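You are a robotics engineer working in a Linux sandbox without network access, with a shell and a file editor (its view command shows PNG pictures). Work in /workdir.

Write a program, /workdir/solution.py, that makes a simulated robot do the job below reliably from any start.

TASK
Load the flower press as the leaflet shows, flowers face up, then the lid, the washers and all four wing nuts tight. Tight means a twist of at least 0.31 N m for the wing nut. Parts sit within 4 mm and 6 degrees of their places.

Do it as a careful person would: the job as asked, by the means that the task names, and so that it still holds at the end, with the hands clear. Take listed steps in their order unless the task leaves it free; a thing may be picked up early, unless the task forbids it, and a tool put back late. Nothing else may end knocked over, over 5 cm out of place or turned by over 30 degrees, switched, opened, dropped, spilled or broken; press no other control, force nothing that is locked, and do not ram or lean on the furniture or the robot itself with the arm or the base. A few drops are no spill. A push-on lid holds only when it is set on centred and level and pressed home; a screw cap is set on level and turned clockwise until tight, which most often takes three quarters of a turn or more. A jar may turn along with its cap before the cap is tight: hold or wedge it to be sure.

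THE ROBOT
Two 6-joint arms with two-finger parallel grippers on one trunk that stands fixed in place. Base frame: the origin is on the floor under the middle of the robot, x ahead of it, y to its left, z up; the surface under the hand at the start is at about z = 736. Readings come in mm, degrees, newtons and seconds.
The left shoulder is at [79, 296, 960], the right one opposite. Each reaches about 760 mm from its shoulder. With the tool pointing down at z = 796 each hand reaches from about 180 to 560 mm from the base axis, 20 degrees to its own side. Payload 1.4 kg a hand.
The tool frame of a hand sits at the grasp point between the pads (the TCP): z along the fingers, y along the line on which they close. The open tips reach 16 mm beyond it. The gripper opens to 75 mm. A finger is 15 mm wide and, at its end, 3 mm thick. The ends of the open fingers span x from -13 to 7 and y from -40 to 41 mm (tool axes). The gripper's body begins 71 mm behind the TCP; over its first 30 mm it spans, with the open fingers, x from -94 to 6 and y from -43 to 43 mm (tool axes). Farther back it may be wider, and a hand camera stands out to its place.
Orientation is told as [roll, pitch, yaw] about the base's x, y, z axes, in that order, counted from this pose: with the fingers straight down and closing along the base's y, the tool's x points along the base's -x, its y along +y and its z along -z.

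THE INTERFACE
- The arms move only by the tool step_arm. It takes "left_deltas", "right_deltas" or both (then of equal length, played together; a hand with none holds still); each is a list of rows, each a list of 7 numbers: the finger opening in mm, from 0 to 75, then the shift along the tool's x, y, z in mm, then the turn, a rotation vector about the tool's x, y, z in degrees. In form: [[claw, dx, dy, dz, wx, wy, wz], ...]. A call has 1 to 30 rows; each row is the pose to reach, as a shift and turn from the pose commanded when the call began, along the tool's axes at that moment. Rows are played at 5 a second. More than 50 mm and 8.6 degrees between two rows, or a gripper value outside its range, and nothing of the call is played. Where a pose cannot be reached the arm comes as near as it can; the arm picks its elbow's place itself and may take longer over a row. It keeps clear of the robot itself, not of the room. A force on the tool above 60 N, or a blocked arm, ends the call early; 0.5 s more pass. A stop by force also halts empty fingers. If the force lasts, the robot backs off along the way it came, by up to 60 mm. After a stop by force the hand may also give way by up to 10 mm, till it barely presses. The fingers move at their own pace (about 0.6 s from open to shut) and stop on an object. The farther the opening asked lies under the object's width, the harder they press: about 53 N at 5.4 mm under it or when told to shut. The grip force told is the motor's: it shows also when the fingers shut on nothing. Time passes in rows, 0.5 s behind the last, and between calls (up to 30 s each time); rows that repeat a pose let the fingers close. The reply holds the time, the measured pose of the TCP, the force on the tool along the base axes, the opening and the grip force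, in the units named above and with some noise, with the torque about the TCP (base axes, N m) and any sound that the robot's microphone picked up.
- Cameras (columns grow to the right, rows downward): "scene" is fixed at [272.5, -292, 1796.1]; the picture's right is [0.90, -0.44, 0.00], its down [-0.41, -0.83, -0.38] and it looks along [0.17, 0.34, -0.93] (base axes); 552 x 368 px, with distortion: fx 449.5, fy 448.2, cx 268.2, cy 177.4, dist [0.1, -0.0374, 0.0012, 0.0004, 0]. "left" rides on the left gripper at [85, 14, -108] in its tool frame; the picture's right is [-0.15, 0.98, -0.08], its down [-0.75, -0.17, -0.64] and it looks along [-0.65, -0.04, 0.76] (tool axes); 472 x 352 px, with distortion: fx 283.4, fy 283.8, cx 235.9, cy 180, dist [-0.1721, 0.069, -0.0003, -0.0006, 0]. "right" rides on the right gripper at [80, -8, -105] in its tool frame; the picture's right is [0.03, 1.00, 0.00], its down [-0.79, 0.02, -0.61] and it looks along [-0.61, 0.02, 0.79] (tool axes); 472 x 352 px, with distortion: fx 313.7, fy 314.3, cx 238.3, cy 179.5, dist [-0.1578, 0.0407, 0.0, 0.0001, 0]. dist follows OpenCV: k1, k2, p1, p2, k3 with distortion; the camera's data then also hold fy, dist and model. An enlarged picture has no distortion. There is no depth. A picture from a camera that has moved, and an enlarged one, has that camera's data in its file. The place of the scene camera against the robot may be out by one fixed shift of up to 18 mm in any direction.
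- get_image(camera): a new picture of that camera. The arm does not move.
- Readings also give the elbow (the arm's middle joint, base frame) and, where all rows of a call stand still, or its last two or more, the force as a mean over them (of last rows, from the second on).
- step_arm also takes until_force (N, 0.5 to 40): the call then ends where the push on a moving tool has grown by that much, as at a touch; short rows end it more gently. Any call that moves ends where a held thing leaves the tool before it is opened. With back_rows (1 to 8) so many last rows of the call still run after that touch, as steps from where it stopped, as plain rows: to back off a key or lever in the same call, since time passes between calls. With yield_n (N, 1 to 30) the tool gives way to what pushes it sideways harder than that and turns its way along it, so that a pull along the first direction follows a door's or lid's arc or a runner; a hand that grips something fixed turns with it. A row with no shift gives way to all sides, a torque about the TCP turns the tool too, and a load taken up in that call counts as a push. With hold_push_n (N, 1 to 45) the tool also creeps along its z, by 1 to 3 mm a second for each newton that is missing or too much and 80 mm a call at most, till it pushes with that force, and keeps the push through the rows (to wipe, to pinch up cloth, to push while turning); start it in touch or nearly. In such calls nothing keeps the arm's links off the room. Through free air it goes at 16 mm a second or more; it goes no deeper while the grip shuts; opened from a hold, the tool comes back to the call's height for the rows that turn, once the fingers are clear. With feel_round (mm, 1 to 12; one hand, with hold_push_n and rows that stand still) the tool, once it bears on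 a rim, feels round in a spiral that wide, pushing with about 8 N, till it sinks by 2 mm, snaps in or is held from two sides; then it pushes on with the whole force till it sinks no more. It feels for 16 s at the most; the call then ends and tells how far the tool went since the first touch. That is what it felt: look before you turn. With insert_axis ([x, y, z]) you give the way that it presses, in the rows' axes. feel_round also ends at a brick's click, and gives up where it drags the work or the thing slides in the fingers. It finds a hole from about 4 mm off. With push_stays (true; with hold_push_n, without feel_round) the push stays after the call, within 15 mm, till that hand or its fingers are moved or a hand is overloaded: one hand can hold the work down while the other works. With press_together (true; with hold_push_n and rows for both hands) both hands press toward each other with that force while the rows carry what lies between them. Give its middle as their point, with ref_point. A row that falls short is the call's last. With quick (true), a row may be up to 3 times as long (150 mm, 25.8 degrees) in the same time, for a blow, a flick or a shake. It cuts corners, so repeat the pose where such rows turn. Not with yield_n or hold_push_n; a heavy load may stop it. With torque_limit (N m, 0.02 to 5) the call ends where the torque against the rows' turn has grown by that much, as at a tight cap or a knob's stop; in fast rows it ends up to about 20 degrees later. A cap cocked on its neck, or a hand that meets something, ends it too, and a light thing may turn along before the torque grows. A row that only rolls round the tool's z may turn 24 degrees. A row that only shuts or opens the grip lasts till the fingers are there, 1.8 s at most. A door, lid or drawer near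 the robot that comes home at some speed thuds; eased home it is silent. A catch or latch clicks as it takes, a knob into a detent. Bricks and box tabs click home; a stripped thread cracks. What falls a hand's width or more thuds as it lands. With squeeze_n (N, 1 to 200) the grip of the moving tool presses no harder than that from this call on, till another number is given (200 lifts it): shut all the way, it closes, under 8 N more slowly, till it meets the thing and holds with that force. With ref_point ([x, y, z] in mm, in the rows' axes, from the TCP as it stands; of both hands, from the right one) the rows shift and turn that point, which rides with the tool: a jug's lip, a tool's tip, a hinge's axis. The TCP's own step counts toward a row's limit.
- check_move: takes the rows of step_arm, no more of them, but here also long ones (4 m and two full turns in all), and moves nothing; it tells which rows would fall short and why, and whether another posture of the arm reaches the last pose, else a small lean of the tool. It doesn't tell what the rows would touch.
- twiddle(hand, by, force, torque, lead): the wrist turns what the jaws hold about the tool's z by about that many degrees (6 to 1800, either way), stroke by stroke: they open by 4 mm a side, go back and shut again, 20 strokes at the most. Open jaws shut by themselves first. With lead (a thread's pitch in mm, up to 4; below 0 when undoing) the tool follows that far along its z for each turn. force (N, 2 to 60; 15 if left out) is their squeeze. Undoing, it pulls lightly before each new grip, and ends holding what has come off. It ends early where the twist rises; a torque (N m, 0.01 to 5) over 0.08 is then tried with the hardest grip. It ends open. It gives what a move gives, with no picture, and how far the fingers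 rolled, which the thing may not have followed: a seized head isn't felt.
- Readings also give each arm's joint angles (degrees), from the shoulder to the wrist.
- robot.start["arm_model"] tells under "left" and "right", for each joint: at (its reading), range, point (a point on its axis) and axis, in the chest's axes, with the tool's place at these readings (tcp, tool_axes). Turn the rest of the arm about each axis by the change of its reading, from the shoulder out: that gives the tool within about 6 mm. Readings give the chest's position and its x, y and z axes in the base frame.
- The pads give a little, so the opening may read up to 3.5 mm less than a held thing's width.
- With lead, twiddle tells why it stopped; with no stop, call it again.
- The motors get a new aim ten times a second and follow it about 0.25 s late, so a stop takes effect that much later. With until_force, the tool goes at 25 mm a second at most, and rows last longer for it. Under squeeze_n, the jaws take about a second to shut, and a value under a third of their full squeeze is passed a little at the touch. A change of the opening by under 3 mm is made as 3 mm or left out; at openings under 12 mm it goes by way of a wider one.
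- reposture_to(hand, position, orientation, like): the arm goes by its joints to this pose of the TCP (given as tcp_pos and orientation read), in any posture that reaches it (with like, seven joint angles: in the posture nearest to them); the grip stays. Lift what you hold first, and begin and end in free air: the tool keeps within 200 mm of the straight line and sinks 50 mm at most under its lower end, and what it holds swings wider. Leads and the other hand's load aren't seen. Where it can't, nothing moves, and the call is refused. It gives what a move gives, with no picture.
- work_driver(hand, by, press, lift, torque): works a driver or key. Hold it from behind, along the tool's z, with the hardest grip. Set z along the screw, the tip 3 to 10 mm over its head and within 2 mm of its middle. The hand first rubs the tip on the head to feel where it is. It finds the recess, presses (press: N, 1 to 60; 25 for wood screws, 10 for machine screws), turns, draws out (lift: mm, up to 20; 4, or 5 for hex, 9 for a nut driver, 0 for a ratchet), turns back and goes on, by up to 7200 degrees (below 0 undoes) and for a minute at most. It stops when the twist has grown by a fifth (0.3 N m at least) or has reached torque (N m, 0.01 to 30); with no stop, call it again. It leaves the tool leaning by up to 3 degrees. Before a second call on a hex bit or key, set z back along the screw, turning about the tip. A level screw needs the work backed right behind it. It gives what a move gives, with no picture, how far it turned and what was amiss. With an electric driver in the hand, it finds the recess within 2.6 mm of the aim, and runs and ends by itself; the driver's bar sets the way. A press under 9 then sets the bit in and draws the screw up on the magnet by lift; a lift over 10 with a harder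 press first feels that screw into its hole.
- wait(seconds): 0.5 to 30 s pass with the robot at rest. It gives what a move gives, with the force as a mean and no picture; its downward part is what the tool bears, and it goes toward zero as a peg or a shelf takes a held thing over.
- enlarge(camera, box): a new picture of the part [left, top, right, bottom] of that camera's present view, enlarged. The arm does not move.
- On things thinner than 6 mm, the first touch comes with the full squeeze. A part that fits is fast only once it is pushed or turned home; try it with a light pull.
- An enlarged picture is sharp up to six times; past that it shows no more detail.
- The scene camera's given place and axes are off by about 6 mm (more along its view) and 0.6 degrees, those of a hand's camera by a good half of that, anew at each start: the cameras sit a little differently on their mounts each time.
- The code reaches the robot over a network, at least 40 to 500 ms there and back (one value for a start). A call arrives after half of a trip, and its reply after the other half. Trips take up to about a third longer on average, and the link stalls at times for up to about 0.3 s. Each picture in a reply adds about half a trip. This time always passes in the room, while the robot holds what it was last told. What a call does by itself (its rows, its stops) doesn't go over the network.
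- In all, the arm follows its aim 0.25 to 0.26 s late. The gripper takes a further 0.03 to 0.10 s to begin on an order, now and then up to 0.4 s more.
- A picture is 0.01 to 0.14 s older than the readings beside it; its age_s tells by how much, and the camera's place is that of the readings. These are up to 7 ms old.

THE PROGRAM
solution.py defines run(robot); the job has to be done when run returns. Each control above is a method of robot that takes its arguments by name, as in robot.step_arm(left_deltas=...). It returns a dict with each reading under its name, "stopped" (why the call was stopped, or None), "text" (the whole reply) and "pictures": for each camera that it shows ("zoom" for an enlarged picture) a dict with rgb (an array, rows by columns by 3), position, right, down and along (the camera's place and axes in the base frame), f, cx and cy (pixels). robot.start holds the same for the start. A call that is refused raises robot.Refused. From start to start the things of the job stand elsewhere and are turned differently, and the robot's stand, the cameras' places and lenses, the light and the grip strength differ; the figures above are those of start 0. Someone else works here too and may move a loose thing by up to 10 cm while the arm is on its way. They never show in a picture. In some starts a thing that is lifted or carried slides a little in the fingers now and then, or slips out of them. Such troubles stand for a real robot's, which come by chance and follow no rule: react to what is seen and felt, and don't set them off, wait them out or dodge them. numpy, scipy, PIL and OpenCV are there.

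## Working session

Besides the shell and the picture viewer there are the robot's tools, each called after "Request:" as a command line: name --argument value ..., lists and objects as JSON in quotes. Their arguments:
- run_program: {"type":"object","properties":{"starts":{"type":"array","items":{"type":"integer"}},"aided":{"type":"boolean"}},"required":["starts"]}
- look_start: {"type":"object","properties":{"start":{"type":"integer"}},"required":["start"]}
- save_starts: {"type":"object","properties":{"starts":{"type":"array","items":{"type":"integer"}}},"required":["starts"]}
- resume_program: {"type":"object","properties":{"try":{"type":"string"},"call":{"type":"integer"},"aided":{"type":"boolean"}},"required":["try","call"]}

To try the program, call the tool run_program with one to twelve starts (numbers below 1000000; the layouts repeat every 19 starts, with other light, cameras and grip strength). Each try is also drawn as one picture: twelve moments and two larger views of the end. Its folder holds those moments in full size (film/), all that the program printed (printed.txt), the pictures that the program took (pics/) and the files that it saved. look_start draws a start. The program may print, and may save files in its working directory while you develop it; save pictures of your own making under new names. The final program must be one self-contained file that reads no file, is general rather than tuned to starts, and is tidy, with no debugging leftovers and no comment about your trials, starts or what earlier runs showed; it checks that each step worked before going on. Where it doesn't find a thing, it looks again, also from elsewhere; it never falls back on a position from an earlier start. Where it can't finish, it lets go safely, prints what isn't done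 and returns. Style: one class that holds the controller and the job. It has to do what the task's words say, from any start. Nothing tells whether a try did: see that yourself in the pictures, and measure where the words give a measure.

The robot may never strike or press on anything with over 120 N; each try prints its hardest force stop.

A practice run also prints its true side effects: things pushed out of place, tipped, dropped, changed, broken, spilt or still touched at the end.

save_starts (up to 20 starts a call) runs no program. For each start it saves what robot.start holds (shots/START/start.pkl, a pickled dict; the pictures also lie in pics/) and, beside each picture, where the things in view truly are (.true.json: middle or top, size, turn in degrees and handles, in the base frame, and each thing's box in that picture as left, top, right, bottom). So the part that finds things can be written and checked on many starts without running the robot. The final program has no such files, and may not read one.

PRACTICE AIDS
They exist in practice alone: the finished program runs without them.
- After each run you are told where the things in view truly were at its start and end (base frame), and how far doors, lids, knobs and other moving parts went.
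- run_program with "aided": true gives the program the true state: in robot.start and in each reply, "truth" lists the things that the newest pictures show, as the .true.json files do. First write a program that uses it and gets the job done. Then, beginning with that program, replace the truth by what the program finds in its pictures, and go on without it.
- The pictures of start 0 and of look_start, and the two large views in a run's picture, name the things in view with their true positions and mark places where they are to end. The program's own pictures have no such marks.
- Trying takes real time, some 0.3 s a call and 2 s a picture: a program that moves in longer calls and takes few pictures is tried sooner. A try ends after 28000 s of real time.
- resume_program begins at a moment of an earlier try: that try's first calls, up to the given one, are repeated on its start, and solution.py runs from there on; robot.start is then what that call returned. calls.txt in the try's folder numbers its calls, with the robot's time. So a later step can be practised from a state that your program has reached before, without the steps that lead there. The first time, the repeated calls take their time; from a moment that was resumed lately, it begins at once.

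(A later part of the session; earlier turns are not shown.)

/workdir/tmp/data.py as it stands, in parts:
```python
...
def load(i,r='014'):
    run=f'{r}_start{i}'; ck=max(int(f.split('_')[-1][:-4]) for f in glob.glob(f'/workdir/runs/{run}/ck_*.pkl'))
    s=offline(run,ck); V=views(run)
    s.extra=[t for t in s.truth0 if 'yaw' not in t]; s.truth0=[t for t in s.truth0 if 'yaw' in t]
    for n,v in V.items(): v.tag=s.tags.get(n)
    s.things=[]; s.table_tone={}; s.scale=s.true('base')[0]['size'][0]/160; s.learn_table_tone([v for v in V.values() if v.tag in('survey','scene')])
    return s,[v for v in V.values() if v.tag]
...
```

```bash
cd /workdir && cat src/60_hands.py
```

```text
    # ------------------------------------------------------------------ grasping

    SQUEEZE = {"card": 7, "lid": 50, "washer": 20, "nut": 25, "base": 50, "tray": 50}
    WIDTHS = {"card": (43, 55), "lid": (19, 27), "washer": (13.5, 19), "nut": (1.2, 34), "base": (1.5, 68),
              "tray": (1.5, 7), "pinched": (1.3, 22)}
    BARRED = 200.0

    def clearance(self, tool, claw, held=None):
        """How much room the hand has beside it in a pose; its fingertips may just touch the ground."""
        hand = self.hand_at(shifted(tool, 3 * UP), claw)
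        points = apply(hand.frame, self.hand_points(claw))
        room = points[:, 2].min() - self.table
        for other in self.others(held):
            near = points[self.outside(other, points) < 25]
            if len(near):
                corners = apply(other.frame, self.corners(other))
                room = min(room, self.distance(other, near), self.distance(hand, corners))
        return room

    def strain(self, arm, tool, claw, held=None):
        """A cost for a pose that grows as reach and room get tight, and passes BARRED where they fail."""
        reach = min(self.solve(arm, shifted(tool, height * UP))[1] for height in (0, 45))
        if reach < 3:
            return 2 * self.BARRED - reach
        room = self.clearance(tool, claw, held)
        return 20 / min(reach, 25) + (10 / min(room, 5) if room > 2 else self.BARRED + 10 - 5 * room)

    def holds(self, thing):
        """Ways to take a thing: the spot under the fingertips, the hand's yaw against the thing's,
        how far ahead of the spot the fingers are, their pitch, roll and opening, and a cost."""
        around = range(0, 360, 15)
        if thing.kind == "tray":
            rim = thing.parts[1].points[:, 0].mean()
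            return [((rim, y, 5), yaw, 0, 0, 0, 26, 0) for y in (-70, 0, 70) for yaw in (-90, 90)]
        if thing.kind == "base" and any(part.kind == "lid" for part in self.fitted):
            return [((0, 0, 67), yaw, 0, pitch, 0, 45, pitch / 10) for yaw, pitch in product(around, (0, 20))]
        if thing.kind == "base":
            pairs = product((-52, 52), (0, 180), (0, 15, 30))
            return ([((x, 0, 54), yaw, 0, pitch, 0, 75, pitch / 20) for x, yaw, pitch in pairs]
                    + [((x, y, 58), yaw, 0, 35, 0, 26, 12) for x, y in self.STUDS for yaw in around[::2]])
        if thing.kind == "card":
            return self.card_holds(thing)
        if thing.kind == "lid":
            return [((0, 0, 17), yaw, 0, pitch, 0, 50, pitch / 10 + abs(wrap(yaw - 90, 180)) / 60)
                    for yaw, pitch in product(around, range(0, 45, 8))]
        if thing.kind == "washer":
            return [((0, 0, low), yaw, 0, pitch, roll, 32, low + pitch / 5 + abs(roll) / 3)
                    for low, yaw, pitch, roll in product((-4.5, -0.4), around, range(0, 45, 8), (0, -7, 7))
                    if low < -1 or not roll]
        if lean(thing.frame) < 45:
            return [((0, 0, low), yaw, ahead, pitch, 0, 18, low / 3 + pitch / 5)
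                    for (low, ahead), yaw, pitch in product(((6.5, 14), (9, 13), (11.5, 12)), (0, 180), (0, 15, 30))]
        to_stand_up = [(90, pitch, (45 - pitch) / 5) for pitch in (27, 36, 45) if lean(thing.frame) - pitch < 77]
        to_lay_better = [(yaw, pitch, 9 + pitch / 10) for yaw, pitch in product((-90, 90), (0, 20, 35))]
        by_wing_tips = [((0, 0, 13), yaw, 0, pitch, 0, claw, cost + (claw < 45))
                        for (yaw, pitch, cost), claw in product(to_stand_up + to_lay_better, (39, 45))]
        return by_wing_tips + [((0, 0, 9), yaw + half, 0, pitch, 0, 30 + abs(yaw) / 4, 18 + abs(yaw) / 5 + pitch / 10)
                               for yaw, half, pitch in product(range(-60, 61, 20), (0, 180), (0, 20, 35))]

    def card_holds(self, card):
        """A card is taken across its width, by an end to turn it over; a raised edge may be pinched by its faces."""
        raised, side = card.frame[2, 3] > self.table + 17, np.sign(card.frame[2, 1])
        holds = [((x, 0, low), yaw, 0, pitch, 0, 68, low + pitch / 3 - 25)
                 for (x, yaw), low, pitch in product(((48, 0), (-48, 180)), (-4.5, -0.4), (-16, -24, -32))
                 if card.face_down and not raised]
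        if abs(card.frame[2, 1]) > 0.35:
            ways = product((16, 21), (1, -1), (0, -15, 15, -30, 30, -40, 40), (80, 65, 50))
            holds += [((0, y * side, 2), 90 + 90 * way, ahead, 0, roll * way * side, 28,
                       (y + abs(ahead) / 2 - roll) / 4) for y, way, ahead, roll in ways]
        if card.askew:
            ways = product((-4.5, -0.4), (0, 180), (-13, 0, -26, 13, -39), (5, -10, 20, -25, 35), (68, 60))
            return holds + [((0, 0, low), yaw, ahead, pitch, 0, claw, low + abs(ahead + 13) / 5 + abs(pitch - 5) / 3)
                            for low, yaw, ahead, pitch, claw in ways]
        ways = product((1,) if raised else (-4.5, -2, -0.4), (0, 180), (5, -10, 20), (0, -3, 3))
        return holds + [((0, 0, low), yaw, -13, pitch, roll, 68, low + abs(roll) + abs(pitch - 5))
                        for low, yaw, pitch, roll in ways if low < -1 or not roll]

    def grasp_pose(self, thing, spot, yaw, ahead, pitch, roll):
        """The tool's pose for one of a thing's holds; beside a lying nut the fingertips touch the ground."""
        if thing.askew:
            return thing.frame @ self.grasp_pose(self.make_thing(thing.kind, np.eye(4)), spot, yaw, ahead, pitch, roll)
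        yaw += bearing(thing.frame[:, 0])
        place = apply(thing.frame, np.multiply(spot, thing.scale)) + spin(yaw)[:, 0] * ahead
        lowest = place[2] if lean(thing.frame) < 45 else apply(thing.frame, self.corners(thing))[:, 2].min() - 0.4
        tool = self.aimed(place, yaw, pitch, roll, point=(0.5 + pitch / 18, 0, 10))
        return shifted(tool, UP * (lowest - apply(tool, [(6.5, 0, 16), (-5.5, 0, 16)])[:, 2].min()))

    def choose_grasp(self, thing, errand):
        """The best hand and grasp for a thing, or None; errand gives the cost of what follows."""
        best, least = None, self.BARRED
        for *hold, claw, cost in sorted(self.holds(thing), key=lambda hold: hold[-1]):
            tool = self.grasp_pose(thing, *hold)
            cost += 3 * thing.tried.count(hold)
            for arm in self.arms if cost + 2.8 < least else ():
                total = cost + self.strain(arm, tool, claw)
                if total < least and thing.askew:
                    total += 2 * self.BARRED * any(self.clearance(tool, claw - way, thing) < 2 for way in (8, 16))
                if total < least:
                    total += errand(arm, thing, inverse(tool) @ thing.frame)
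                if total < least:
                    best, least = Record(arm=arm, hold=hold, claw=claw), total
        print('grasp', thing.kind, self.middle(thing), best and (best.arm.name, best.hold, best.claw, '%.1f' % least))  # DEV
        return best

    def seize(self, thing, grasp):
        """Closes a hand on a thing, unless the thing is no longer where it was."""
        def goal(height=0):
            tool = self.grasp_pose(thing, *grasp.hold)
            return shifted(tool, height * (-tool[:3, 2] if thing.pinched else UP))

        def seen(reach):
            view = self.close_up(arm, thing, 10)
            slant = norm(unit(self.middle(thing) - view.frame[:3, 3])[:2])
            return self.best_fit(thing, self.nearby(thing), [view], [2, 2, 1.5 * slant ** 5, 0, 0, 3], reach) > 0.5

        arm, expected = grasp.arm, thing.frame
        thing.pinched = thing.kind == "card" and grasp.claw < self.WIDTHS["card"][0]
        self.travel(arm, goal(35), grasp.claw)
        self.anchor(arm)
        there = seen(8) if thing.kind == "tray" or thing.askew else self.spot(thing, [self.close_up(arm, thing)])
        if not there or self.apart(thing, expected, thing.frame) > 12 or thing.frame[:, 0] @ expected[:, 0] < 0:
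            return False
        self.move(arm, goal(22), goal(1), step=5)
        for attempt in range(4):
            if not seen(4):
                break
            self.settle(arm, goal(), within=0.7, angle=1.0, tries=4)
            print('   settled', gap(goal(), self.hand(arm)), arm.q)  # DEV
            if attempt and norm(gap(goal(), self.hand(arm))[:3]) < attempt + 0.3:
                return self.close_on(arm, thing)
        self.move(arm, shifted(self.hand(arm), 35 * UP))
        return False

    def shut(self, arm, thing):
        """Closes the fingers until they stop, as hard as suits a thing; returns their opening."""
        for rows in (4, 1, 1, 1):
            if self.opening(arm) - self.grip(arm, 0, rows, squeeze_n=self.SQUEEZE[thing.kind]) < 0.5:
                break
        return self.opening(arm)

    def close_on(self, arm, thing):
        """Shuts a hand and notes how the thing has come to sit in it; tells whether it met the thing."""
        self.shut(arm, thing)
        middle, starts, tilt = self.middle(thing), self.nearby(thing), 5 * (thing.kind == "nut")
        if tilt:
            starts = [pose(spin(yaw), middle) @ shifted(thing.frame, -middle) for yaw in (0, -15, 15, -30, 30)]
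        spread = [2, 2, 0.1 + tilt / 10, tilt, tilt, 3 + tilt]
        self.best_fit(thing, starts, [self.close_up(arm, thing, 10)], spread, 4, enough=0.85)
        thing.taken_at, thing.width = self.hand(arm), self.opening(arm)
        thing.grip = thing.first_grip = inverse(thing.taken_at) @ thing.frame
        print('  seized', self.opening(arm), gap(self.hand(arm), self.grasp_pose(thing, *thing.tried[-1])))  # DEV
        least, most = self.WIDTHS["pinched" if thing.pinched else thing.kind]
        if least <= thing.width <= most:
            return True
        self.let_go(arm)
        return False

    def pick_up(self, thing, errand):
        """Lifts a thing; returns the arm that holds it, or None once the thing has been looked for anew."""
        grasp = self.choose_grasp(thing, errand)
        thing.tried.append(grasp and grasp.hold)
        if grasp and self.seize(thing, grasp):
            arm = grasp.arm
            arm.held, arm.load = thing, np.r_[UP * (thing.kind == "lid"), 0, 0, 0]
            check = self.feel_pinched if thing.pinched else self.see_held
            if self.move(arm, shifted(self.hand(arm), 25 * UP), step=5) and check(arm):
                return arm
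            if self.opening(arm) > 1.2:
                self.move(arm, shifted(thing.taken_at, 2 * UP), step=5)
            self.let_go(arm)
        if self.find_again(thing, 30):
            barred = thing.tried[-2:] == [None, None]
            stubborn = len(thing.tried) % 3 == 0 and self.underside(thing) < self.table + 8
            if thing.kind == "card" and thing.tried == [None]:
                self.shift_tray(self.tray_berth(self.press.frame))
            elif barred or stubborn:
                self.dislodge(thing)
        return None

    def dislodge(self, thing):
        """Gets a thing out of a corner: draws it into the open, or else slides the press away from it."""
        before = self.middle(thing)
        self.draw_clear(thing)
        if not self.find_again(thing, 30):
            return
        if norm(self.middle(thing) - before) > 8:
            thing.tried = [None]
        elif 0 < self.outside(self.press, self.middle(thing)) < 40:
            self.make_room(thing)
            thing.tried = [None]
            self.find_again(thing, 30)

    def draw_clear(self, thing):
        """Draws a thing that no grasp fits into the open, with the fingertips on top of it.

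        A card that is caught on a dowel is rubbed lengthwise instead, so that it drops into place.
        """
        place, last, choices = self.middle(thing), thing.frame, [(self.BARRED, None, None, None)]
        top = apply(last, [0, 0, 33]) if thing.kind == "lid" else place + 3 * UP
        large = thing.kind in ("card", "lid")
        ways = [40 * spin(angle)[:, 0] for angle in range(0, 360, 20)]
        if thing.kind == "card" and norm((place - self.middle(self.press))[:2]) < 12:
            ways = [12 * (-1) ** len(thing.tried) * self.press.frame[:3, 0]]
        for way in ways:
            lane = place + 5 * UP * (thing.kind != "nut") + np.outer((0.3, 0.6, 1, 1.3), way)
            thing.frame, thing.askew = shifted(last, way), False
            if large:
                thing.frame = pose(spin(bearing(last[:, 0])), [*thing.frame[:2, 3], max(self.grounds(thing))])
            if min(self.distance(other, lane) for other in self.others(thing)) > 4:
                stuck, remote = self.choose_grasp(thing, lambda *_: 0) is None, abs(place[0] + way[0] - 380)
                uphill = -(way @ last[:3, 2]) * (thing.kind != "nut")
                for arm, yaw, pitch in product(self.arms, range(0, 360, 30), (0, 25, 50)):
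                    tool = self.aimed(top, yaw, pitch, point=(min(pitch, 6), 0, 16))
                    cost = sum(self.strain(arm, shifted(tool, shift), 6, thing) for shift in (0, way))
                    choices.append((cost + 40 * stuck + pitch / 5 + remote / 10 + uphill / 4, arm, tool, way))
        _, arm, tool, way = min(choices, key=lambda choice: choice[0])
        thing.frame = last
        print('draw', '%.1f' % _, way, tool is not None and (bearing(-tool[:, 0]), lean(tool)))  # DEV
        if arm and self.travel(arm, shifted(tool, 23 * UP), 6):
            first = then = -7 * UP
            if large:
                way, first = 1.4 * way, -11 * UP
                then = first - UP * (last[2, 3] - apply(last, self.corners(thing))[:, 2].min())
            self.move(arm, *(shifted(tool, shift) for shift in (first, way + then, way + 23 * UP)), step=4)
            thing.frame = shifted(last, 0.6 * way)

    def still_holds(self, arm):
        """Whether the fingers are as far apart as when they closed on what they hold."""
        return abs(self.opening(arm) - arm.held.width) < 0.5 + 0.3 * min(arm.held.width, 10)

    def feel_pinched(self, arm):
        """Tells whether a card hangs between the fingers by its faces, and notes how."""
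        card = arm.held
        x, z = np.sign(card.grip[0, 0]), np.sign(card.grip[1, 2])
        card.grip = pose(np.array([[x, 0, 0], [0, 0, z], [0, -x * z, 0]]), [card.grip[0, 3], -2 * z, 30])
        card.width = self.shut(arm, card)
        print('  pinched', card.width)  # DEV
        return 1.3 < card.width < 10

    def see_held(self, arm, views=None):
        """Measures how a thing sits in the fingers; tells whether it is still there, about as it was taken."""
        thing, tool = arm.held, self.hand(arm)
        thing.frame = tool @ thing.grip
        if not self.still_holds(arm):
            return False
        views = views or [self.close_up(arm, thing, 12)]
        starts = [tool @ nudged(thing.grip, np.array([x, 0, 0, 0, pitch, 0]))
                  for pitch, x in product((0, -10, 10), (0, -2.5, 2.5, -5, 5))]
        support = self.best_fit(thing, starts, views, (2.5, 1, 2.5, 1.5, 3, 2), 4, tool)
        print('   held %.2f %d' % (support, self.tries), gap(inverse(tool) @ thing.frame, thing.grip), self.opening(arm))  # DEV
        if support > 0.55:
            thing.grip = inverse(tool) @ thing.frame
        return support > 0.55 and norm(gap(thing.grip, thing.first_grip)[3:5]) < 25

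    def let_go(self, arm):
        """Opens a hand a little and draws it up."""
        if arm.held:
            arm.held.frame = self.hand(arm) @ arm.held.grip
        self.grip(arm, min(75, max(self.opening(arm) + 12, 18)))
        arm.held, arm.load = None, np.zeros(6)
        self.move(arm, shifted(self.hand(arm), 35 * UP), step=8)

    def fetch(self, kind, face, errand, placed):
        """Gets a loose thing of a kind into a hand, unless it has fallen into its place; returns the thing.

        What has strayed onto the press is taken first.
        """
        def trouble(thing):
            on_press = self.outside(self.press, self.middle(thing)) < 60 * thing.askew
            return thing.frame[0, 3] + 3 * lean(thing.frame) + 150 * len(thing.tried) - 1500 * on_press

        searches = 0
        for _ in range(30):
            choice = [thing for thing in self.loose(kind) if thing.face == face]
            strayed = kind == "card" and not searches and self.lacks(kind)
            if strayed or all(len(thing.tried) >= self.DOUBTFUL + 2 * searches for thing in choice):
                searches += 1
                if searches > 3:
                    break
                self.take_stock([kind], [(500,), (250, 420, 590), (300, 470)][searches - 1])
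                continue
            thing = min(choice, key=trouble)
            if thing.face_down or (kind == "card" and lean(thing.frame) > 20):
                self.lay_face_up(thing)
            elif kind == "nut" and lean(thing.frame) > 45:
                self.set_aside(thing)
            elif placed(thing) or self.pick_up(thing, errand):
                return thing
        raise RuntimeError(f"no {face or kind} could be {'picked up' if choice else 'found'}")

    def lay_face_up(self, card):
        """Lets a card tip face up onto a free spot, or else lays it where it can be taken by an end."""
        def feasible(face_down, flat, tool):
            wrist = self.chain(arm, self.solve(arm, tool)[0])[2][3:5]
            wrist = np.vstack([wrist, np.linspace(wrist[1], apply(tool, [-44, 0, -130]), 4)])
            if self.strain(arm, tool, card.width + 14, card) > 8 or self.distance(self.press, wrist) < 65:
                return False
            card.frame, card.askew, card.face_down = flat, False, face_down
            then = self.choose_grasp(card, lambda *_: 0)
            return then and (not face_down or then.hold[0][0])

        arm = self.pick_up(card, lambda arm, *_: 5 * (arm is self.right))
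        if not arm:
            return
        card.tried, choices = [], []
        end, side = np.sign(inverse(card.grip)[:2, 3])
        ways = [([0, -112 * end, 0], [37 * end, 0, rise], False) for rise in (3, 20, 40) if card.face_down]
        ways.append(([0, 0, 0], [0, 0, 1], card.face_down))
        if card.width < 10:
            over = 1 if card.face_down else -1
            ways = [([side * (90 + 30 * over), 0, 0], [0, 13 * side * over, 2], False)]
        for x, y, yaw in product(range(260, 600, 25), range(-200, 450, 25), range(0, 360, 20)):
            flat = pose(spin(yaw), [x, y, self.table])
            edge = self.footprint(card, flat)
            room = min(edge[:, 0].min() - 210, *(self.outside(other, edge).min() for other in self.others(card)))
            stretch = norm((flat[:3, 3] - arm.shoulder)[:2])
            for turn, offset, face_down in ways if room > 8 else ():
                stance = self.resting(card, spin(yaw) @ rot(turn), apply(flat, offset))
                cost = 40 * face_down + offset[2] / 4 + max(stretch - 440 + 110 * face_down, 0) / 6 - min(room, 40) / 3
                choices.append((cost + 8 * (x < 300 and abs(y) < 120), face_down, flat, stance @ inverse(card.grip)))
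        choices.sort(key=lambda choice: choice[0])
        self.put_down(arm, next((choice[3] for choice in choices if feasible(*choice[1:])), card.taken_at))

    def set_aside(self, nut, reserved=()):
        """Puts a nut on a free spot near the robot, as nearly upright as the hand can turn it."""
        arm = self.pick_up(nut, lambda arm, *_: 5 * (arm is self.left))
        if arm:
            nut.tried = []
            self.put_down(arm, self.berth(arm, nut, reserved))

    def berth(self, arm, nut, reserved):
        """The tool's pose for setting a nut down; should it stay on its side, the next grasp can stand it up."""
        def placed(tilt, yaw=0, spot=np.zeros(3)):
            return self.resting(nut, spin(yaw) @ rot([tilt, 0, 0]), spot) @ inverse(nut.grip)

        def drop(tilt):
            return max(0.0, -apply(placed(tilt), self.hand_points(44))[:, 2].min())

        def awkward(tilt):
            pitch, roll = placed(tilt)[2, :2]
            return max(0, pitch - 0.56, -pitch - 0.72, abs(roll) - 0.2, drop(tilt) / 40 - 0.1)

        tilt = min((0, 10, 20, 28, 35, 41, 96, 118), key=awkward)
        spots = np.array(list(product(range(220, 420, 20), range(-380, 400, 20), [self.table + drop(tilt) + 0.5])))
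        room = np.min([self.outside(other, spots) for other in (*self.others(nut), *reserved)], axis=0)
        stretch = np.abs(norm((spots - arm.shoulder)[:, :2]) - 290)
        at_trunk = (spots[:, 0] < 290) & (np.abs(spots[:, 1]) < 190)
        merit = np.minimum(room, 55) - (stretch / 35) ** 2 - 25 * (spots[:, 1] > -130) - 25 * at_trunk
        choices = []
        for rank, spot in enumerate(spots[np.argsort(-merit)[:40:2]]):
            for yaw in range(0, 360, 15):
                cost = rank / 5 + self.strain(arm, placed(tilt, yaw, spot), 44, nut)
                if tilt > 30 and cost < self.BARRED:
                    cost += min(self.strain(arm, self.aimed(spot + 15 * UP, yaw + 90, 45), 45, nut), 50)
                choices.append((cost, placed(tilt, yaw, spot)))
            if min(cost for cost, _ in choices) < rank + 8:
                break
        print('  berth', tilt, '%.1f' % drop(tilt), rank, *[(c, t[:3, 3], bearing(-t[:, 0])) for c, t in [min(choices, key=lambda pair: pair[0])]])  # DEV
        return min(choices, key=lambda pair: pair[0])[1]

    def put_down(self, arm, tool):
        """Lets go of the held thing with the hand in a pose, and looks where it has come to rest."""
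        thing = arm.held
        if self.travel(arm, shifted(tool, 15 * UP)) and self.move(arm, tool, step=4):
            self.settle(arm, tool, within=(3, 3, 0.8), angle=2, tries=2)
        self.let_go(arm)
        self.find_again(thing, 50 if thing.kind == "card" else 25, arm)
```

```bash
cd /workdir && cat > tmp/e1.py <<'E'
import sys,cv2,json,glob,os,numpy as np
ims=[]
for a in sys.argv[1:]:
    run,x,y,z=a.split(','); P=np.array([x,y,z],float); best=None
    ps=sorted(glob.glob(f'runs/{run}/pics/*zoom.json'),key=lambda p:-int(os.path.basename(p).split('_')[0]))[:14]
    for k,p in enumerate(ps):
        j=json.load(open(p))
        if j['f']>500: continue
        d=P-np.array(j['position']); zz=d@j['along']
        u=j['cx']+j['f']*(d@j['right'])/zz; v=j['cy']+j['f']*(d@j['down'])/zz
        sc=zz-abs(v-j['cy']*0.55)*1.5-abs(u-j['cx'])*.3-k
        if best is None or sc>best[0]: best=(sc,p,u,v,100*j['f']/zz)
    _,p,u,v,r=best; im=cv2.imread(p[:-4]+'png'); S=200
    c=cv2.warpAffine(im,np.array([[S/r,0,S-u*S/r],[0,S/r,S*.8-v*S/r]]),(2*S,int(1.6*S)),flags=cv2.INTER_CUBIC)
    cv2.putText(c,run[-3:]+' '+os.path.basename(p)[:4],(2,14),0,.5,(0,0,255)); ims.append(c)
while len(ims)%4: ims.append(ims[0]*0)
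cv2.imwrite('tmp/s.png',np.vstack([np.hstack(ims[i:i+4]) for i in range(0,len(ims),4)]))
E
python3 tmp/e1.py 041_start105,390,-11,800 041_start112,349,19,804 041_start113,349,-2,804 041_start114,355,-3,795 041_start116,338,-12,800 041_start117,352,8,799 041_start118,357,-9,805 041_start119,362,-5,800 041_start120,356,-11,800 041_start121,356,3,795 041_start122,358,2,803; python3 tmp/k2.py 041_start105 041_start112 041_start113 041_start114 041_start116 041_start117 041_start118 041_start119 041_start120 041_start121 041_start122; cat tmp/k2.py
```

```text
041_start105 stops [1678] L2 S6@228 L5 p2 H1 H2 H1 H1 H2 L5 H7 L6 H2 L1 p1 L5 H7 L6 H2 L5 H4 L9 H2 L1 p1 L5 H10 L3 H2 L5 H7 L6 H2 L1 p1 L5 H7 L6 H2 L5 H10 L6 H2 L4 S6@743 L5 H4 L6 H2 S11@803 i2 H1 i2 L5 H7 L2 H2 L6 H7 L2 H2 L5 H9 L5 H11 L5 H11 L5 H15 L5 i1 L4 i1 L6 i1 L5 H11 L5 i1 L5 H9 H2 H22 H2 H22 H50@1566 L2 p2 H2 H10 H2 H4 H2 H2 H4 H2 H2 H4 H7 H4 H5
041_start112 stops [] L6 i1 L6 i1 H1 L6 i1 H1 H1 L3 p2 H3 H1 H2 L5 H10 L3 H2 L5 H10 L3 H2 L5 H10 L3 H2 L5 H10 L3 H2 L5 H10 L3 H2 L5 H7 L6 H2 L5 H10 L3 H2 L4 S6@751 H1 L3 H1 H4 H29 S11@853 i3 H1 i1 L5 H9 L5 H7 L2 H2 L6 H11 L5 H7 L2 H2 L5 H9 L5 H11 i1 L7 i1 L7 i1 L5 H9 i2 L5 i1 L5 i1 L5 i1 L5 H9 H2 H24 H2 H24 H24 H4 p2 H2 H24 H2 H4 H2 H2 H4 H2 H8 H2 H4 H2
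041_start113 stops [885] L1 S6@232 L5 i2 H2 L2 p2 H3 H1 H2 L5 H10 L3 H2 L5 H10 L6 H2 L5 H10 L6 H2 L5 H7 L6 H2 L5 H10 L3 H2 L5 H13 L6 H2 L5 p1 L5 H10 L3 H2 L4 S6@728 L5 H4 L9 H2 S11@792 i2 H1 i2 L5 H11 L5 H11 L5 H9 L5 H9 L5 H11 i2 L5 H11 L5 H9 i8 L5 H11 H2 H22 H2 H22 H48@1431 H4 p2 H2 H8 H2 H2 H8 H2 H2 H10 H6 H7
041_start114 stops [1005, 1777, 1816] L3 S6@241 L5 i1 H1 L3 p2 H1 H2 H1 H2 H1 L5 H10 L6 H2 L5 H7 L6 H2 L5 H4 L9 H2 L5 H4 L9 H2 L5 H4 L9 H2 L5 H4 L9 H2 L5 H4 L9 H2 L4 S6@690 L4 p1 L5 H4 L14 S11@781 i2 H1 i2 L5 H3 L4 H2 L5 H5 L2 H2 L5 H7 L2 H2 L5 H5 L2 H2 L5 H9 L6 i1 L5 H11 i2 L5 i1 L6 i1 L5 H9 L5 i1 L5 i1 L5 i1 L4 i2 L5 i2 S11@1301 i1 L5 i1 L5 H9 H2 H20 H2 H20 H20 H2 H2 H4 p2 H2 H16 H2 H4 H2 H2 H4 H2 H8 H2 H10 H2 H5 H3 L1 p2 H4 H5
041_start116 stops [] S6@227 L5 i4 L5 i1 H1 L3 p2 H3 H1 H1 H2 H1 L5 H7 L6 H2 L5 H7 L6 H2 L5 H10 L6 H2 L5 H7 L6 H2 L6 H10 L6 H2 L5 H7 L6 H2 L5 H7 L6 H2 L4 S6@741 L5 H4 H6 L3 H2 S11@809 i1 H1 i3 H1 L5 H13 L2 H2 L5 H9 L5 H5 L2 H2 L5 H9 L5 H9 L1 i1 L5 H9 L5 i1 L5 H13 L1 i1 L5 i3 L4 i1 L5 i1 L5 i1 L5 H9 H2 H24 H2 H24 H24 H24 H4 p2 H4 H2 H4 H2 H4 H2 H6 H7 H4 p2 H2 H2 H5
041_start117 stops [] i6 L4 S6@231 L5 i2 L5 i2 H1 L3 p2 H1 H2 H1 H2 H1 L5 H16 L3 H2 L5 H7 L6 H2 L5 H10 L3 H2 L5 H7 L6 H2 L5 H13 L3 H2 L5 H10 L3 H2 L5 H10 L3 H2 L4 S6@745 L5 L24 S11@818 i2 H1 i2 L5 H9 L5 H11 L2 H2 L6 H7 L2 H2 L5 H5 L2 H2 L5 H13 L5 H11 L6 H13 L5 H11 H2 H24 H2 H24 H28 H4 p2 H2 H20 H2 H4 H2 H2 H4 H2 H2 H4 H6 H2
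041_start118 stops [] S6@225 L5 i1 H1 L3 p2 H2 H1 H2 L5 H13 L3 H2 L6 H7 L6 H2 L1 p1 L5 H16 L6 H2 L5 H7 L6 H2 L1 p1 L5 H10 L3 H2 L1 p2 L5 H13 L3 H2 L5 H10 L3 H2 L1 S6@760 L4 S6@788 H1 L4 H4 H8 S11@846 i4 L5 H13 L5 H11 L5 H11 L5 H9 L5 H15 L5 H11 L5 i1 L5 i1 L5 H13 L6 i1 L5 H11 H2 H22 H2 H22 H24 H24 H4 p2 H2 H4 H2 H2 H2 H2 H2 H4 H2 H2 H6 H5 H4 p2 H2 H2 H5
041_start119 stops [] i1 L4 S6@223 L1 i1 S11@244 i1 L5 i1 H1 L3 p2 H2 H1 H1 H2 L5 H4 L12 H2 L5 H7 L6 H2 L5 H4 L12 H2 L5 H4 L9 H2 L5 H7 L12 H2 L5 H7 L6 H2 L5 H4 L9 H2 L4 S6@743 L5 L4 L20 S11@836 i1 H1 i2 H1 i1 L5 H5 L2 H2 L5 H9 L6 H7 L2 H2 L5 H11 L5 H15 L5 H11 L5 H9 L6 H9 H2 H24 H2 H26 H52@1473 H4 p2 H2 H4 H2 H2 H10 H2 H4 H2 H2 H2 H6 H2 H9 p2 H4 H2
041_start120 stops [] L5 i1 L4 S6@250 H1 L3 p2 H1 H2 H1 H2 H1 L5 H13 L3 H2 L5 H10 L3 H2 L5 H10 L6 H2 L5 H10 L3 H2 L5 H10 L3 H2 L5 H7 L6 H2 L5 H16 L3 H2 L4 S6@680 H1 L4 H4 H8 S11@734 i8 L5 H9 L5 H7 L2 H2 L5 H5 L2 H2 L5 H7 L2 H2 L5 H3 L6 H2 L5 H11 L5 H9 L5 H15 H2 H40@1111 H44@1309 H4 p2 H2 H8 H2 H2 H2 H2 H4 H2 H2 H4 H2 H12 H2 H5 H4 p2 H2 H2
041_start121 stops [] S3@240 L5 i1 H1 L3 p2 H1 H2 H1 H1 H2 H1 L5 H10 L6 H2 L5 H7 L6 H2 L5 H7 L6 H2 L5 H4 L9 H2 L5 H10 L6 H2 L5 H10 L6 H2 L5 H7 L6 H2 L4 S6@689 L5 L4 L14 S11@757 i1 H1 i1 H1 i1 H1 i1 L7 H7 L2 H2 L5 H5 L2 H2 L5 H11 L2 H2 L5 H5 L2 H2 L5 H11 L5 H11 L5 H9 L5 H13 H2 H20 H2 H20 H22 H4 p2 H2 H22 H2 H8 H2 H8 H2 H2 H2 H4 H2 H9 p2 H4 H5
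041_start122 stops [] H1 L3 p2 H2 H1 H2 H1 L5 H10 L3 H2 L5 H10 L3 H2 L5 H10 L3 H2 L5 H7 L6 H2 L5 H10 L3 H2 L5 H10 L3 H2 L5 H10 L3 H2 L4 S6@652 L5 L24 S11@726 i4 L5 H7 L2 H2 L5 H9 L5 H7 L2 H2 L5 H11 L5 H9 L5 H15 L5 H9 L5 H9 H2 H28 H2 H28 H60@1377 H4 p2 H2 H4 H2 H2 H2 H2 H2 H2 H2 H2 H6 H2 H2
import sys,glob,json,os,numpy as np
for run in sys.argv[1:]:
    L=[l.split() for l in open(f'/workdir/runs/{run}/calls.txt')]
    calls=[l for l in L if l[3]=='enlarge']
    stops=[int(float(a[1])) for a,b in zip(L[8:],L[9:]) if a[3]==b[3]=='reposture_to']
    pics=sorted(glob.glob(f'/workdir/runs/{run}/pics/*zoom.json'),key=lambda p:int(os.path.basename(p).split('_')[0]))
    ev=[]
    for c,p in zip(calls,pics):
        j=json.load(open(p)); pos=np.array(j['position']); t=float(c[1])
        if t<330: continue
        k=('S' if j['f']<300 else 'p' if j['f']<700 else 'i') if pos[2]>1020 else 'L' if pos[2]<925 else 'H' if pos[2]<1000 else None
        if not k: continue
        if ev and ev[-1][0]==k and (k in 'Spi' or np.linalg.norm(pos-ev[-1][3])<60): ev[-1][1]+=1; ev[-1][3]=pos
        else: ev.append([k,1,int(t),pos,os.path.basename(p).split('_')[0]])
    print(run,'stops',stops,' '.join(f'{k}{n}'+(f'@{f}' if (k=='H' and n>30) or k=='S' else '') for k,n,t,_,f in ev))
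```

View /workdir/tmp/s.png

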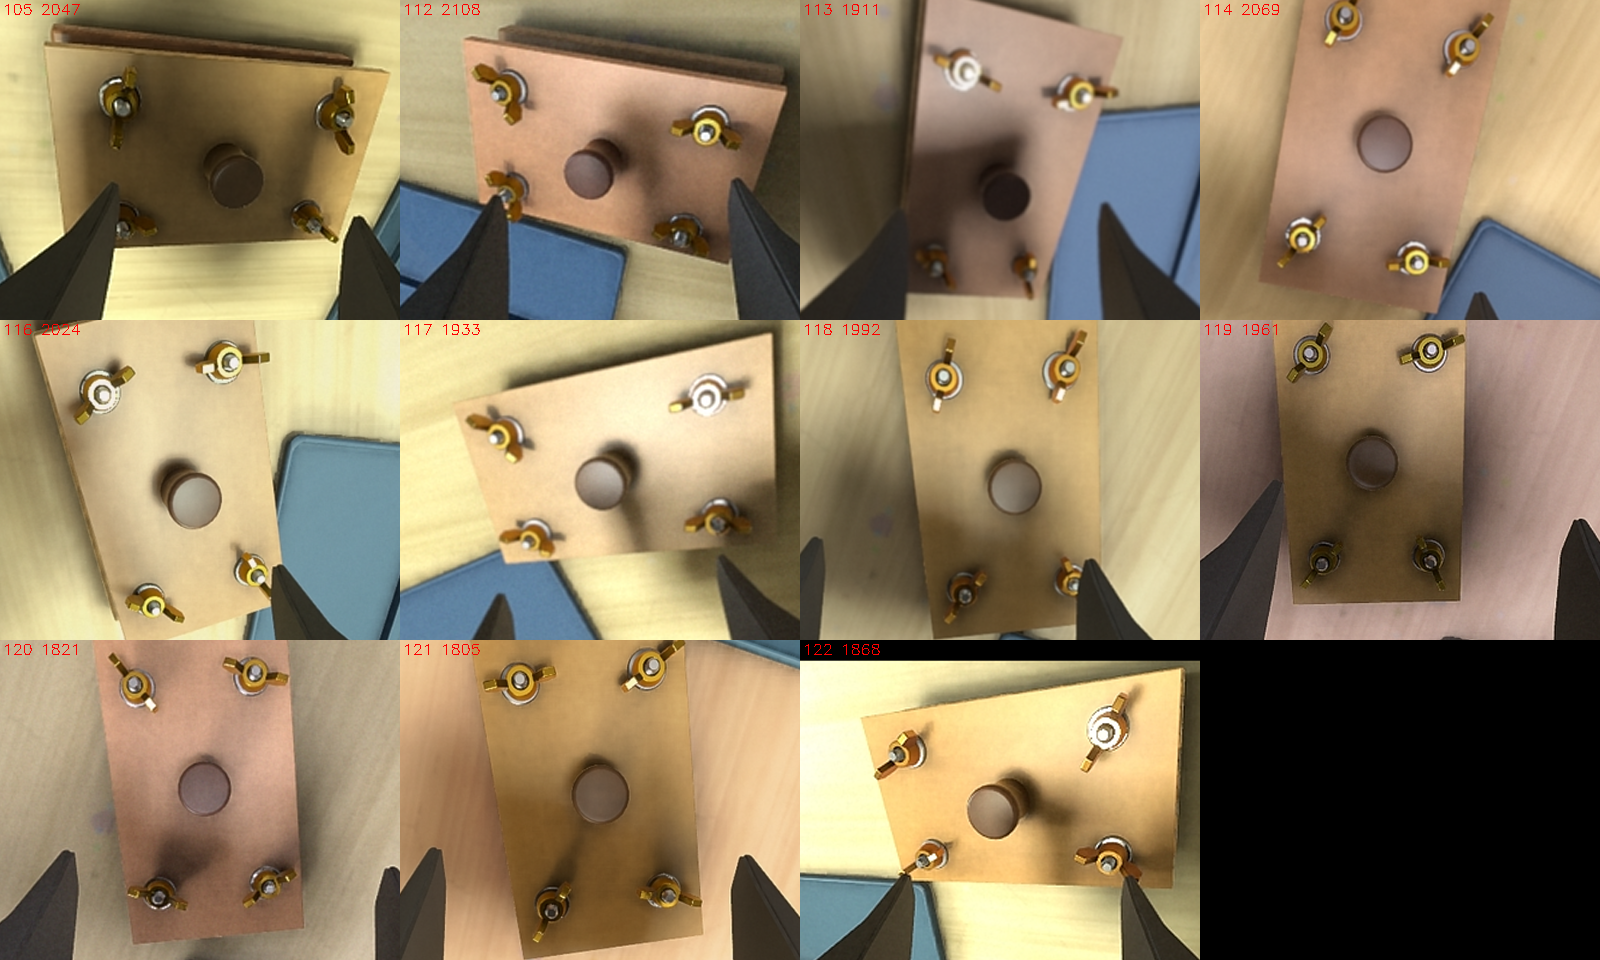

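```bash
cd /workdir && cat src/35_shapes.py src/50_fit.py
```

```text
    # ------------------------------------------------------------------ shapes

    # The kit at a scale of one; each origin is in the middle of the underside.
    STUDS = np.array([[1, 1], [-1, -1], [1, -1], [-1, 1]]) * [52.1, 29.05]
    BOARD, CARD, LID, WASHER, STUD_TOP, DOWEL_TOP = 19.25, 4.0, 8.75, 3.0, 74.0, 46.2
    THREAD = [(3, 50.5), (3, 72.3), (2, STUD_TOP)]
    WING = [(5.5, 2), (12, 4), (16, 10), (15.6, 17), (10.5, 18), (5.5, 8.3)]
    NUT_RESTS = [(0, 0), (96, 0), (96, -20), (96, 20), (118, 0)]
    ASKEW = [(list(product((11, 27), range(0, 180, 45))), 10), ([(38, 0), (50, 0), (66, 0)], 8),
             ([(38, 90), (50, 90)], 5)]
    TRAY_FLOOR, TRAY_TOP, WASHER_RAIL = 3.5, 13.5, -11.0

    def make_thing(self, kind, frame, face=None):
        if kind == "base":
            parts = [solid([(0, 0, 0), *block(159.1, 95.4, 2, self.BOARD).points]),
                     block(159.1, 95.4, self.BOARD, self.BOARD + 0.02)]
            parts += [post(x, y, *profile) for x, y in self.STUDS
                      for profile in ([(2.66, self.BOARD), (2.66, 50.5)], self.THREAD)]
            parts += [post(x, 0, (3.75, self.BOARD), (3.75, 45.2), (3, self.DOWEL_TOP)) for x in (-65.3, 65.3)]
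        elif kind in ("stud", "tip"):
            profile = self.THREAD if kind == "stud" else [(3, 67), *self.THREAD[1:]]
            parts = [post(0, 0, *profile), post(0, 0, (2, self.STUD_TOP), (2, self.STUD_TOP + 0.02))]
        elif kind == "card":
            parts = [block(120, 50, 0, self.CARD), block(120, 50, self.CARD, self.CARD + 0.02)]
        elif kind == "lid":
            parts = [block(160, 96, 0, self.LID), block(160, 96, self.LID, self.LID + 0.02),
                     post(0, 0, (11, self.LID), (11, 26.5)),
                     post(0, 0, (11, 26.5), (12.9, 28.5), (12.9, 32.6), (12.4, 33.4))]
            parts += [post(x, y, (3.55, self.LID + 0.02), (3.55, self.LID + 0.04)) for x, y in self.STUDS]
        elif kind == "washer":
            parts = [post(0, 0, (8.5, 0), (9.1, 0.5), (9.1, 2.2), (8.5, self.WASHER))]
            parts += [post(0, 0, (r, self.WASHER), (r, self.WASHER + 0.02)) for r in (4, 8.5)]
        else:
            parts = [post(0, 0, (7.4, 0), (6.1, 9)), post(0, 0, (3.85, 9), (3.85, 9.02))]
            parts += [solid((side * r, y, z) for r, z in self.WING for y in (-1.5, 1.5)) for side in (-1, 1)]
        return Record(kind=kind, face=face, parts=parts, frame=frame, scale=self.scale, rests=[(0, 0)], tried=[],
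                      screens=None, askew=False, face_down=False, pinched=False, tight=False, stop=None)

    def make_tray(self, frame, length, width):
        parts = [block(length, width, 0, self.TRAY_FLOOR)]
        for side in (-1, 1):
            parts.append(block(5, width, 0, self.TRAY_TOP, x=side * (length / 2 - 2.5)))
            parts.append(block(length, 5, 0, self.TRAY_TOP, y=side * (width / 2 - 2.5)))
        if frame[1, 3] < 50:
            parts += [block(0.38 * length, 8, 0, self.TRAY_TOP, x=0.3 * length, y=y) for y in (-29, 29)]
            parts.append(block(8, 0.82 * width, 0, self.TRAY_TOP, x=self.WASHER_RAIL))
        return Record(kind="tray", face=None, parts=parts, frame=frame, scale=1.0, tried=[], screens=None, askew=False)

    def hand_at(self, tool, claw):
        return Record(parts=self.hand_parts(round(claw)), frame=tool, scale=1.0)

    @staticmethod
    @cache
    def hand_parts(claw):
        """The fingers and the gripper's body, in the tool's axes."""
        levels = [(13.8, -5, 3), (-10, -29, 5.5), (-66, -86, 27)]
        fingers = [solid((x, side * (claw / 2 + y), z) for z, back, thick in pair
                         for x in (back, 7.3) for y in (0, thick))
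                   for side in (-1, 1) for pair in zip(levels, levels[1:])]
        return fingers + [block(100, 100, -101, -64, x=-44), block(60, 86, -180, -110, x=-103)]

    @staticmethod
    @cache
    def hand_edges(claw):
        z = np.r_[16, 16, 16:-45:-3]
        back = np.r_[3, -1, np.interp(z[2:], [-45, -30, 4, 16], [-70, -51, -21, -5.5])]
        thick = np.interp(z, [-66, -10, 14], [27, 5.5, 3])
        side = [np.c_[x + 0 * z, claw / 2 + out * thick, z] for x in (7.3, back) for out in (0, 1)]
        body = [(x, y, z) for x, z in ((-133, -110), (-100, -68), (6, -66), (72, -88), (105, -110))
                for y in (0, 14, 28, 43)]
        side = np.vstack(side + body + [(6, claw / 2 + 27, -66), (-86, claw / 2 + 27, -66)])
        return np.vstack([side, side * [1, -1, 1]])

    def hand_points(self, claw, held=None):
        """Points on the outside of the hand and of what it holds, in the tool's axes."""
        points = self.hand_edges(round(claw))
        return np.vstack([points, apply(held.grip, self.corners(held))]) if held else points

    @staticmethod
    def corners(thing):
        return np.vstack([part.points for part in thing.parts]) * thing.scale

    @staticmethod
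    def hides(thing, eye, points, margin):
        """Which points the thing, grown by a margin, hides from the eye."""
        local = apply(inverse(thing.frame), np.vstack([eye, points])) / thing.scale
        hidden = np.zeros(len(points), bool)
        for part in thing.parts:
            outside = local @ part.planes[:, :3].T + part.planes[:, 3] - margin
            fall = outside[0] - outside[1:] + 1e-9
            enters = np.where(fall > 0, outside[0] / fall, 0).max(1)
            leaves = np.where(fall < 0, outside[0] / fall, 1).min(1)
            hidden |= np.maximum(enters, 0) < np.minimum(leaves, 1)
        return hidden

    def in_sight(self, view, points):
        """Which points lie in the picture and clear of the hand."""
        pixels = self.project(view, points)
        seen = ((pixels > 3) & (pixels < np.array(view.rgb.shape[1::-1]) - 4)).all(1)
        if view.tool is not None:
            seen &= ~self.hides(self.hand_at(view.tool, view.opening), view.frame[:3, 3], points, 1.0)
        return seen

    @staticmethod
    def outside(thing, places):
        """How far places lie outside a thing's footprint; below zero within."""
        half = np.abs(np.vstack([part.points for part in thing.parts])[:, :2]).max(0) * thing.scale
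        local = (np.asarray(places, float)[..., :2] - thing.frame[:2, 3]) @ spin(bearing(thing.frame[:, 0]))[:2, :2]
        beyond = np.abs(local) - half
        return norm(np.maximum(beyond, 0)) + np.minimum(beyond.max(-1), 0)

    def middle(self, thing):
        corners = self.corners(thing)
        return apply(thing.frame, (corners.min(0) + corners.max(0)) / 2)

    @staticmethod
    def distance(thing, points):
        """About how near the nearest of the points comes to a thing; below zero within."""
        local = apply(inverse(thing.frame), points) / thing.scale
        return min((local @ part.planes[:, :3].T + part.planes[:, 3]).max(1).min() for part in thing.parts)

    def others(self, thing):
        """All known things but this one; what is fitted to the press goes where the press goes."""
        for part in self.fitted:
            if part is not thing:
                part.frame = self.press.frame @ part.seat
        fitted = [part for part in self.fitted if part.kind != "lid"]
        return [other for other in self.things + fitted if other is not thing]
    # ------------------------------------------------------------------ fitting shapes to pictures

    @staticmethod
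    def sample(image, pixels):
        """The image's values at these pixels."""
        pixels = np.asarray(pixels, float)
        return np.stack([ndimage.map_coordinates(layer, [pixels[..., 1], pixels[..., 0]], order=1, mode="nearest")
                         for layer in np.atleast_3d(image).transpose(2, 0, 1)], -1)

    def outline(self, thing, view, alone=False):
        """Points on the visible outlines of a thing's parts, and their outward normals in the picture."""
        points, normals = [], []
        for part in thing.parts:
            corners = apply(thing.frame, part.points * thing.scale)
            pixels = self.project(view, corners)
            ring = cv2.convexHull(pixels.astype(np.float32), returnPoints=False).ravel()
            ring = np.r_[ring, ring[0]]
            sides = np.diff(pixels[ring], axis=0)
            along = np.r_[0, np.cumsum(norm(sides))]
            count = int(np.clip(along[-1] / 5, 14, 500))
            marks = (np.arange(count) + 0.5) * along[-1] / count
            points.append(np.stack([np.interp(marks, along, axis) for axis in corners[ring].T], 1))
            normals.append(unit(sides[np.searchsorted(along, marks) - 1]) @ [[0, -1], [1, 0]])
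        points, normals = np.vstack(points), np.vstack(normals)
        seen = self.in_sight(view, points) & ~self.hides(thing, view.frame[:3, 3], points, -0.05)
        for other in [] if alone else thing.screens or self.others(thing):
            if other.kind != "tray" and norm((other.frame - thing.frame)[:3, 3]) < 220:
                seen &= ~self.hides(other, view.frame[:3, 3], points, -0.7)
        return points[seen], normals[seen]

    def edges_near(self, thing, view, reach):
        """For each outline point: how it moves with the thing, and the offsets and strengths of nearby edges."""
        points, normals = self.outline(thing, view)
        pixels = self.project(view, points)
        zoom = view.f / ((points - view.frame[:3, 3]) @ view.frame[:3, 2])
        step = max(0.6, reach * np.median(zoom) / 16) if len(zoom) else 1.0
        steps = np.arange(-19, 20) * step
        image = blur(view.rgb.astype(np.float32) + 10, max(0.8, 0.7 * step))
        lines = pixels[:, None] + normals[:, None] * steps[:, None]
        sideways = normals[:, None, ::-1] * [1, -1]
        colours = sum(self.sample(image, lines + sideways * aside) for aside in (-2, 0, 2)) / 3
        rise = (colours[:, 4:] - colours[:, :-4]) / ndimage.maximum_filter1d(colours, 11, axis=1)[:, 2:-2]
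        change = norm(rise @ [[1.2, 0, 0.13], [-1.2, -1.2, 0.13], [0, 1.2, 0.13]])
        before, here, after = change[:, :-2], change[:, 1:-1], change[:, 2:]
        rest = np.clip((after - before) / (2 * np.abs(2 * here - before - after) + 1e-9), -0.5, 0.5)
        strength = here * ((here > before) & (here >= after))
        flat = (pixels - view.centre) / view.f
        across = np.c_[normals, -(normals * flat).sum(1)] @ view.frame[:3, :3].T
        lever = points - thing.frame[:3, 3]
        slope = np.c_[across, np.radians(np.cross(lever, across)), (lever * across).sum(1), normals]
        return slope, (steps[3:-3] + rest * step) / zoom[:, None], strength, 1 / zoom

    def fit(self, thing, views, spread, reach=5.0, axes=np.eye(3), slack=0.5):
        """Moves a thing until its outline lies on edges of the pictures; returns the share that does.

        The spread tells how far it may be off: shift and turn in the given axes and, if given, scale.
        The slack tells how far the pictures may disagree with each other.
        """
        spread = np.r_[spread, [0] * (7 - len(spread)), [slack * (len(views) > 1)] * 2 * len(views)] + 1e-5
        prior = np.diag(spread ** -2)
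        prior[:6, :6] = np.kron(np.eye(2), axes[:3, :3]) @ prior[:6, :6] @ np.kron(np.eye(2), axes[:3, :3].T)
        frame, scale, change, support = thing.frame, thing.scale, np.zeros(len(spread)), 0.0
        for reach in (reach, reach / 2.5, min(reach / 5, 1.0)):
            slopes, offsets, strength, pixel = zip(*(self.edges_near(thing, view, reach) for view in views))
            own = sparse.block_diag([part[:, 7:] for part in slopes]).toarray()
            slope = np.c_[np.vstack(slopes)[:, :7], own]
            offsets, strength, pixel = np.vstack(offsets), np.vstack(strength), np.concatenate(pixel)[:, None]
            if len(slope) < 12:
                return 0.0
            offsets = offsets + (slope[:, :7] @ change[:7])[:, None]
            clear = strength ** 2 / (strength ** 2 + 0.025 ** 2)
            merit = clear * (strength / (strength.max(1, keepdims=True) + 1e-9)) ** 0.7
            for width in reach * np.geomspace(0.5, 0.15, 10):
                width = np.maximum(width, np.maximum(0.8 * pixel, 0.2))
                miss = offsets - (slope @ change)[:, None]
                near = np.exp(-0.5 * (miss / width) ** 2)
                share = merit * near
                share /= share.sum(1, keepdims=True) + 0.15
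                trust = min(1.0, 60 / len(slope)) / np.minimum(width[:, 0], 1.0) ** 2
                normal = slope.T * (share.sum(1) * trust) @ slope + prior
                change += np.linalg.solve(normal, slope.T @ ((share * miss).sum(1) * trust) - prior @ change)
            thing.frame, thing.scale = nudged(frame, change), scale * (1 + change[6])
            support = (clear * near ** 0.25).max(1).mean()
            self.last = (slope, miss, share, near, clear)  # DEV
        return support

    def best_fit(self, thing, starts, *how, enough=0.72):
        """Fits a thing from one pose after another until it fits well enough; the first is favoured."""
        found = []
        for thing.frame in starts:
            support = self.fit(thing, *how)
            found.append((support - 0.05 * bool(found), support, thing.frame))
            if found[-1][0] > enough:
                break
        _, support, thing.frame = max(found, key=lambda entry: entry[0])
        self.tries = len(found)  # DEV
        return support

    @staticmethod
    def nearby(thing, step=2.5):
        """A thing's pose, and poses a little to each side of it."""
        return [shifted(thing.frame, (x, y, 0)) for x, y in ((0, 0), (step, 0), (-step, 0), (0, step), (0, -step))]

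    def overhead(self, views, middle, half, pitch, screen=None):
        """One picture of the level plane through a place, from the views without the hand and a screening thing."""
        corner = np.asarray(middle, float) - np.r_[np.broadcast_to(half, 2), 0]
        shape = (2 * np.broadcast_to(half, 2) / pitch).astype(int)
        tone, weight = np.zeros((*shape, 3), np.float32), np.zeros(shape, np.float32)
        for view in views:
            free = np.ones(view.rgb.shape[:2], np.uint8)
            for thing in filter(None, (self.hand_at(view.tool, view.opening), screen)):
                for part in thing.parts:
                    pixels = self.project(view, apply(thing.frame, part.points * thing.scale))
                    cv2.fillConvexPoly(free, cv2.convexHull(pixels.astype(np.int32)), 0)
            free = cv2.erode(free, disc(view.f / 100), borderValue=1) * np.pad(free[1:-1, 1:-1], 1)
            inside = np.minimum(cv2.distanceTransform(free, cv2.DIST_L2, 3), 60) / 60
            smooth = blur(self.tone(view), max(0.3, 0.4 * pitch * view.f / norm(view.frame[:3, 3] - middle)))
            share = self.rectify(view, pose(None, corner), shape, pitch, inside) ** 3
            tone += self.rectify(view, pose(None, corner), shape, pitch, smooth) * share[..., None]
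            weight += share
        eye = views[0].frame[:3, 3] if len(views) == 1 else middle + 5000 * UP
        return Record(rgb=tone, tone=tone / (weight[..., None] + 1e-20), known=weight > 1e-5, name=None, tool=None,
                      frame=pose(np.array([[0, 1, 0], [1, 0, 0], [0, 0, -1]]), eye),
                      f=(eye[2] - corner[2]) / pitch, centre=(eye - corner)[1::-1] / pitch)

    def press_bulk(self):
        """The room that the press takes up, once it is known."""
        if not self.press:
            return None
        height = self.press.parts[1].points[:, 2].max()
        return Record(parts=[block(163, 99, 0, height)], frame=self.press.frame, scale=self.scale)

    def scan(self, thing, views, stances, half, count=4):
        """Likely poses of a thing within a distance of its last, best first.

        Its outline is slid over the edges in the views, in each of the given poses.
        """
        extent = norm(self.corners(thing)).max()
        pitch = np.clip(max(extent / 40, np.max(half) / 500), 0.5, 2.0)
        level = apply(stances[0], thing.parts[1].points.mean(0))[2]
        low = thing is not self.press and max(frame[2, 3] for frame in stances) < self.table + 17
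        top = self.overhead(views, np.r_[thing.frame[:2, 3], level], np.add(half, 1.5 * extent), pitch,
                            low and self.press_bulk())
        image = blur(top.tone * np.float32([1, 1, 0.3]), 0.8)
        rise = cv2.Sobel(image, cv2.CV_32F, 1, 0) + 1j * cv2.Sobel(image, cv2.CV_32F, 0, 1)
        power = (np.abs(rise) ** 2).sum(2)
        field = (rise ** 2).sum(2) / (cv2.dilate(power, disc(2)) + 0.1 ** 2)
        field *= ndimage.binary_erosion(top.known, iterations=3)
        size = int(1.5 * extent / pitch)
        last, found = thing.frame, []
        for thing.frame in stances:
            points, normals = self.outline(thing, top, alone=True)
            anchor = self.project(top, np.r_[thing.frame[:2, 3], level])
            cells = np.clip((self.project(top, points) - anchor).round().astype(int) + size, 0, 2 * size)
            kernel = np.zeros((2 * size + 1,) * 2, np.complex64)
            np.add.at(kernel, tuple(cells.T[::-1]), (normals @ [1, 1j]) ** 2 / len(points))
            score = cv2.filter2D(field.real, -1, kernel.real) + cv2.filter2D(field.imag, -1, kernel.imag)
            for row, column in np.argwhere((score == cv2.dilate(score, np.ones((9, 9)))) & (score > 0.12)):
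                place = self.lift(top, [column, row], level)
                if (np.abs(place[:2] - last[:2, 3]) < half).all():
                    found.append((score[row, column], pose(thing.frame, np.r_[place[:2], thing.frame[2, 3]])))
        best = []
        for score, thing.frame in sorted(found, key=lambda pair: -pair[0]):
            if len(best) < count and not self.clashes(thing):
                if all(self.apart(thing, thing.frame, other) > 0.2 * extent for _, other in best):
                    best.append((score, thing.frame))
        thing.frame = last
        return best

    def apart(self, thing, first, second):
        """How far a thing's ends are from each other in two poses, a half turn not counted."""
        reach = np.abs(self.corners(thing)).max(0) * [thing.kind != "washer", 0, 1]
        ends = np.array([reach, [0, 0, 0], reach * [-1, 1, 1]])
        return min(norm(apply(first, ends) - apply(second, order)).max() for order in (ends, ends[::-1]))
```

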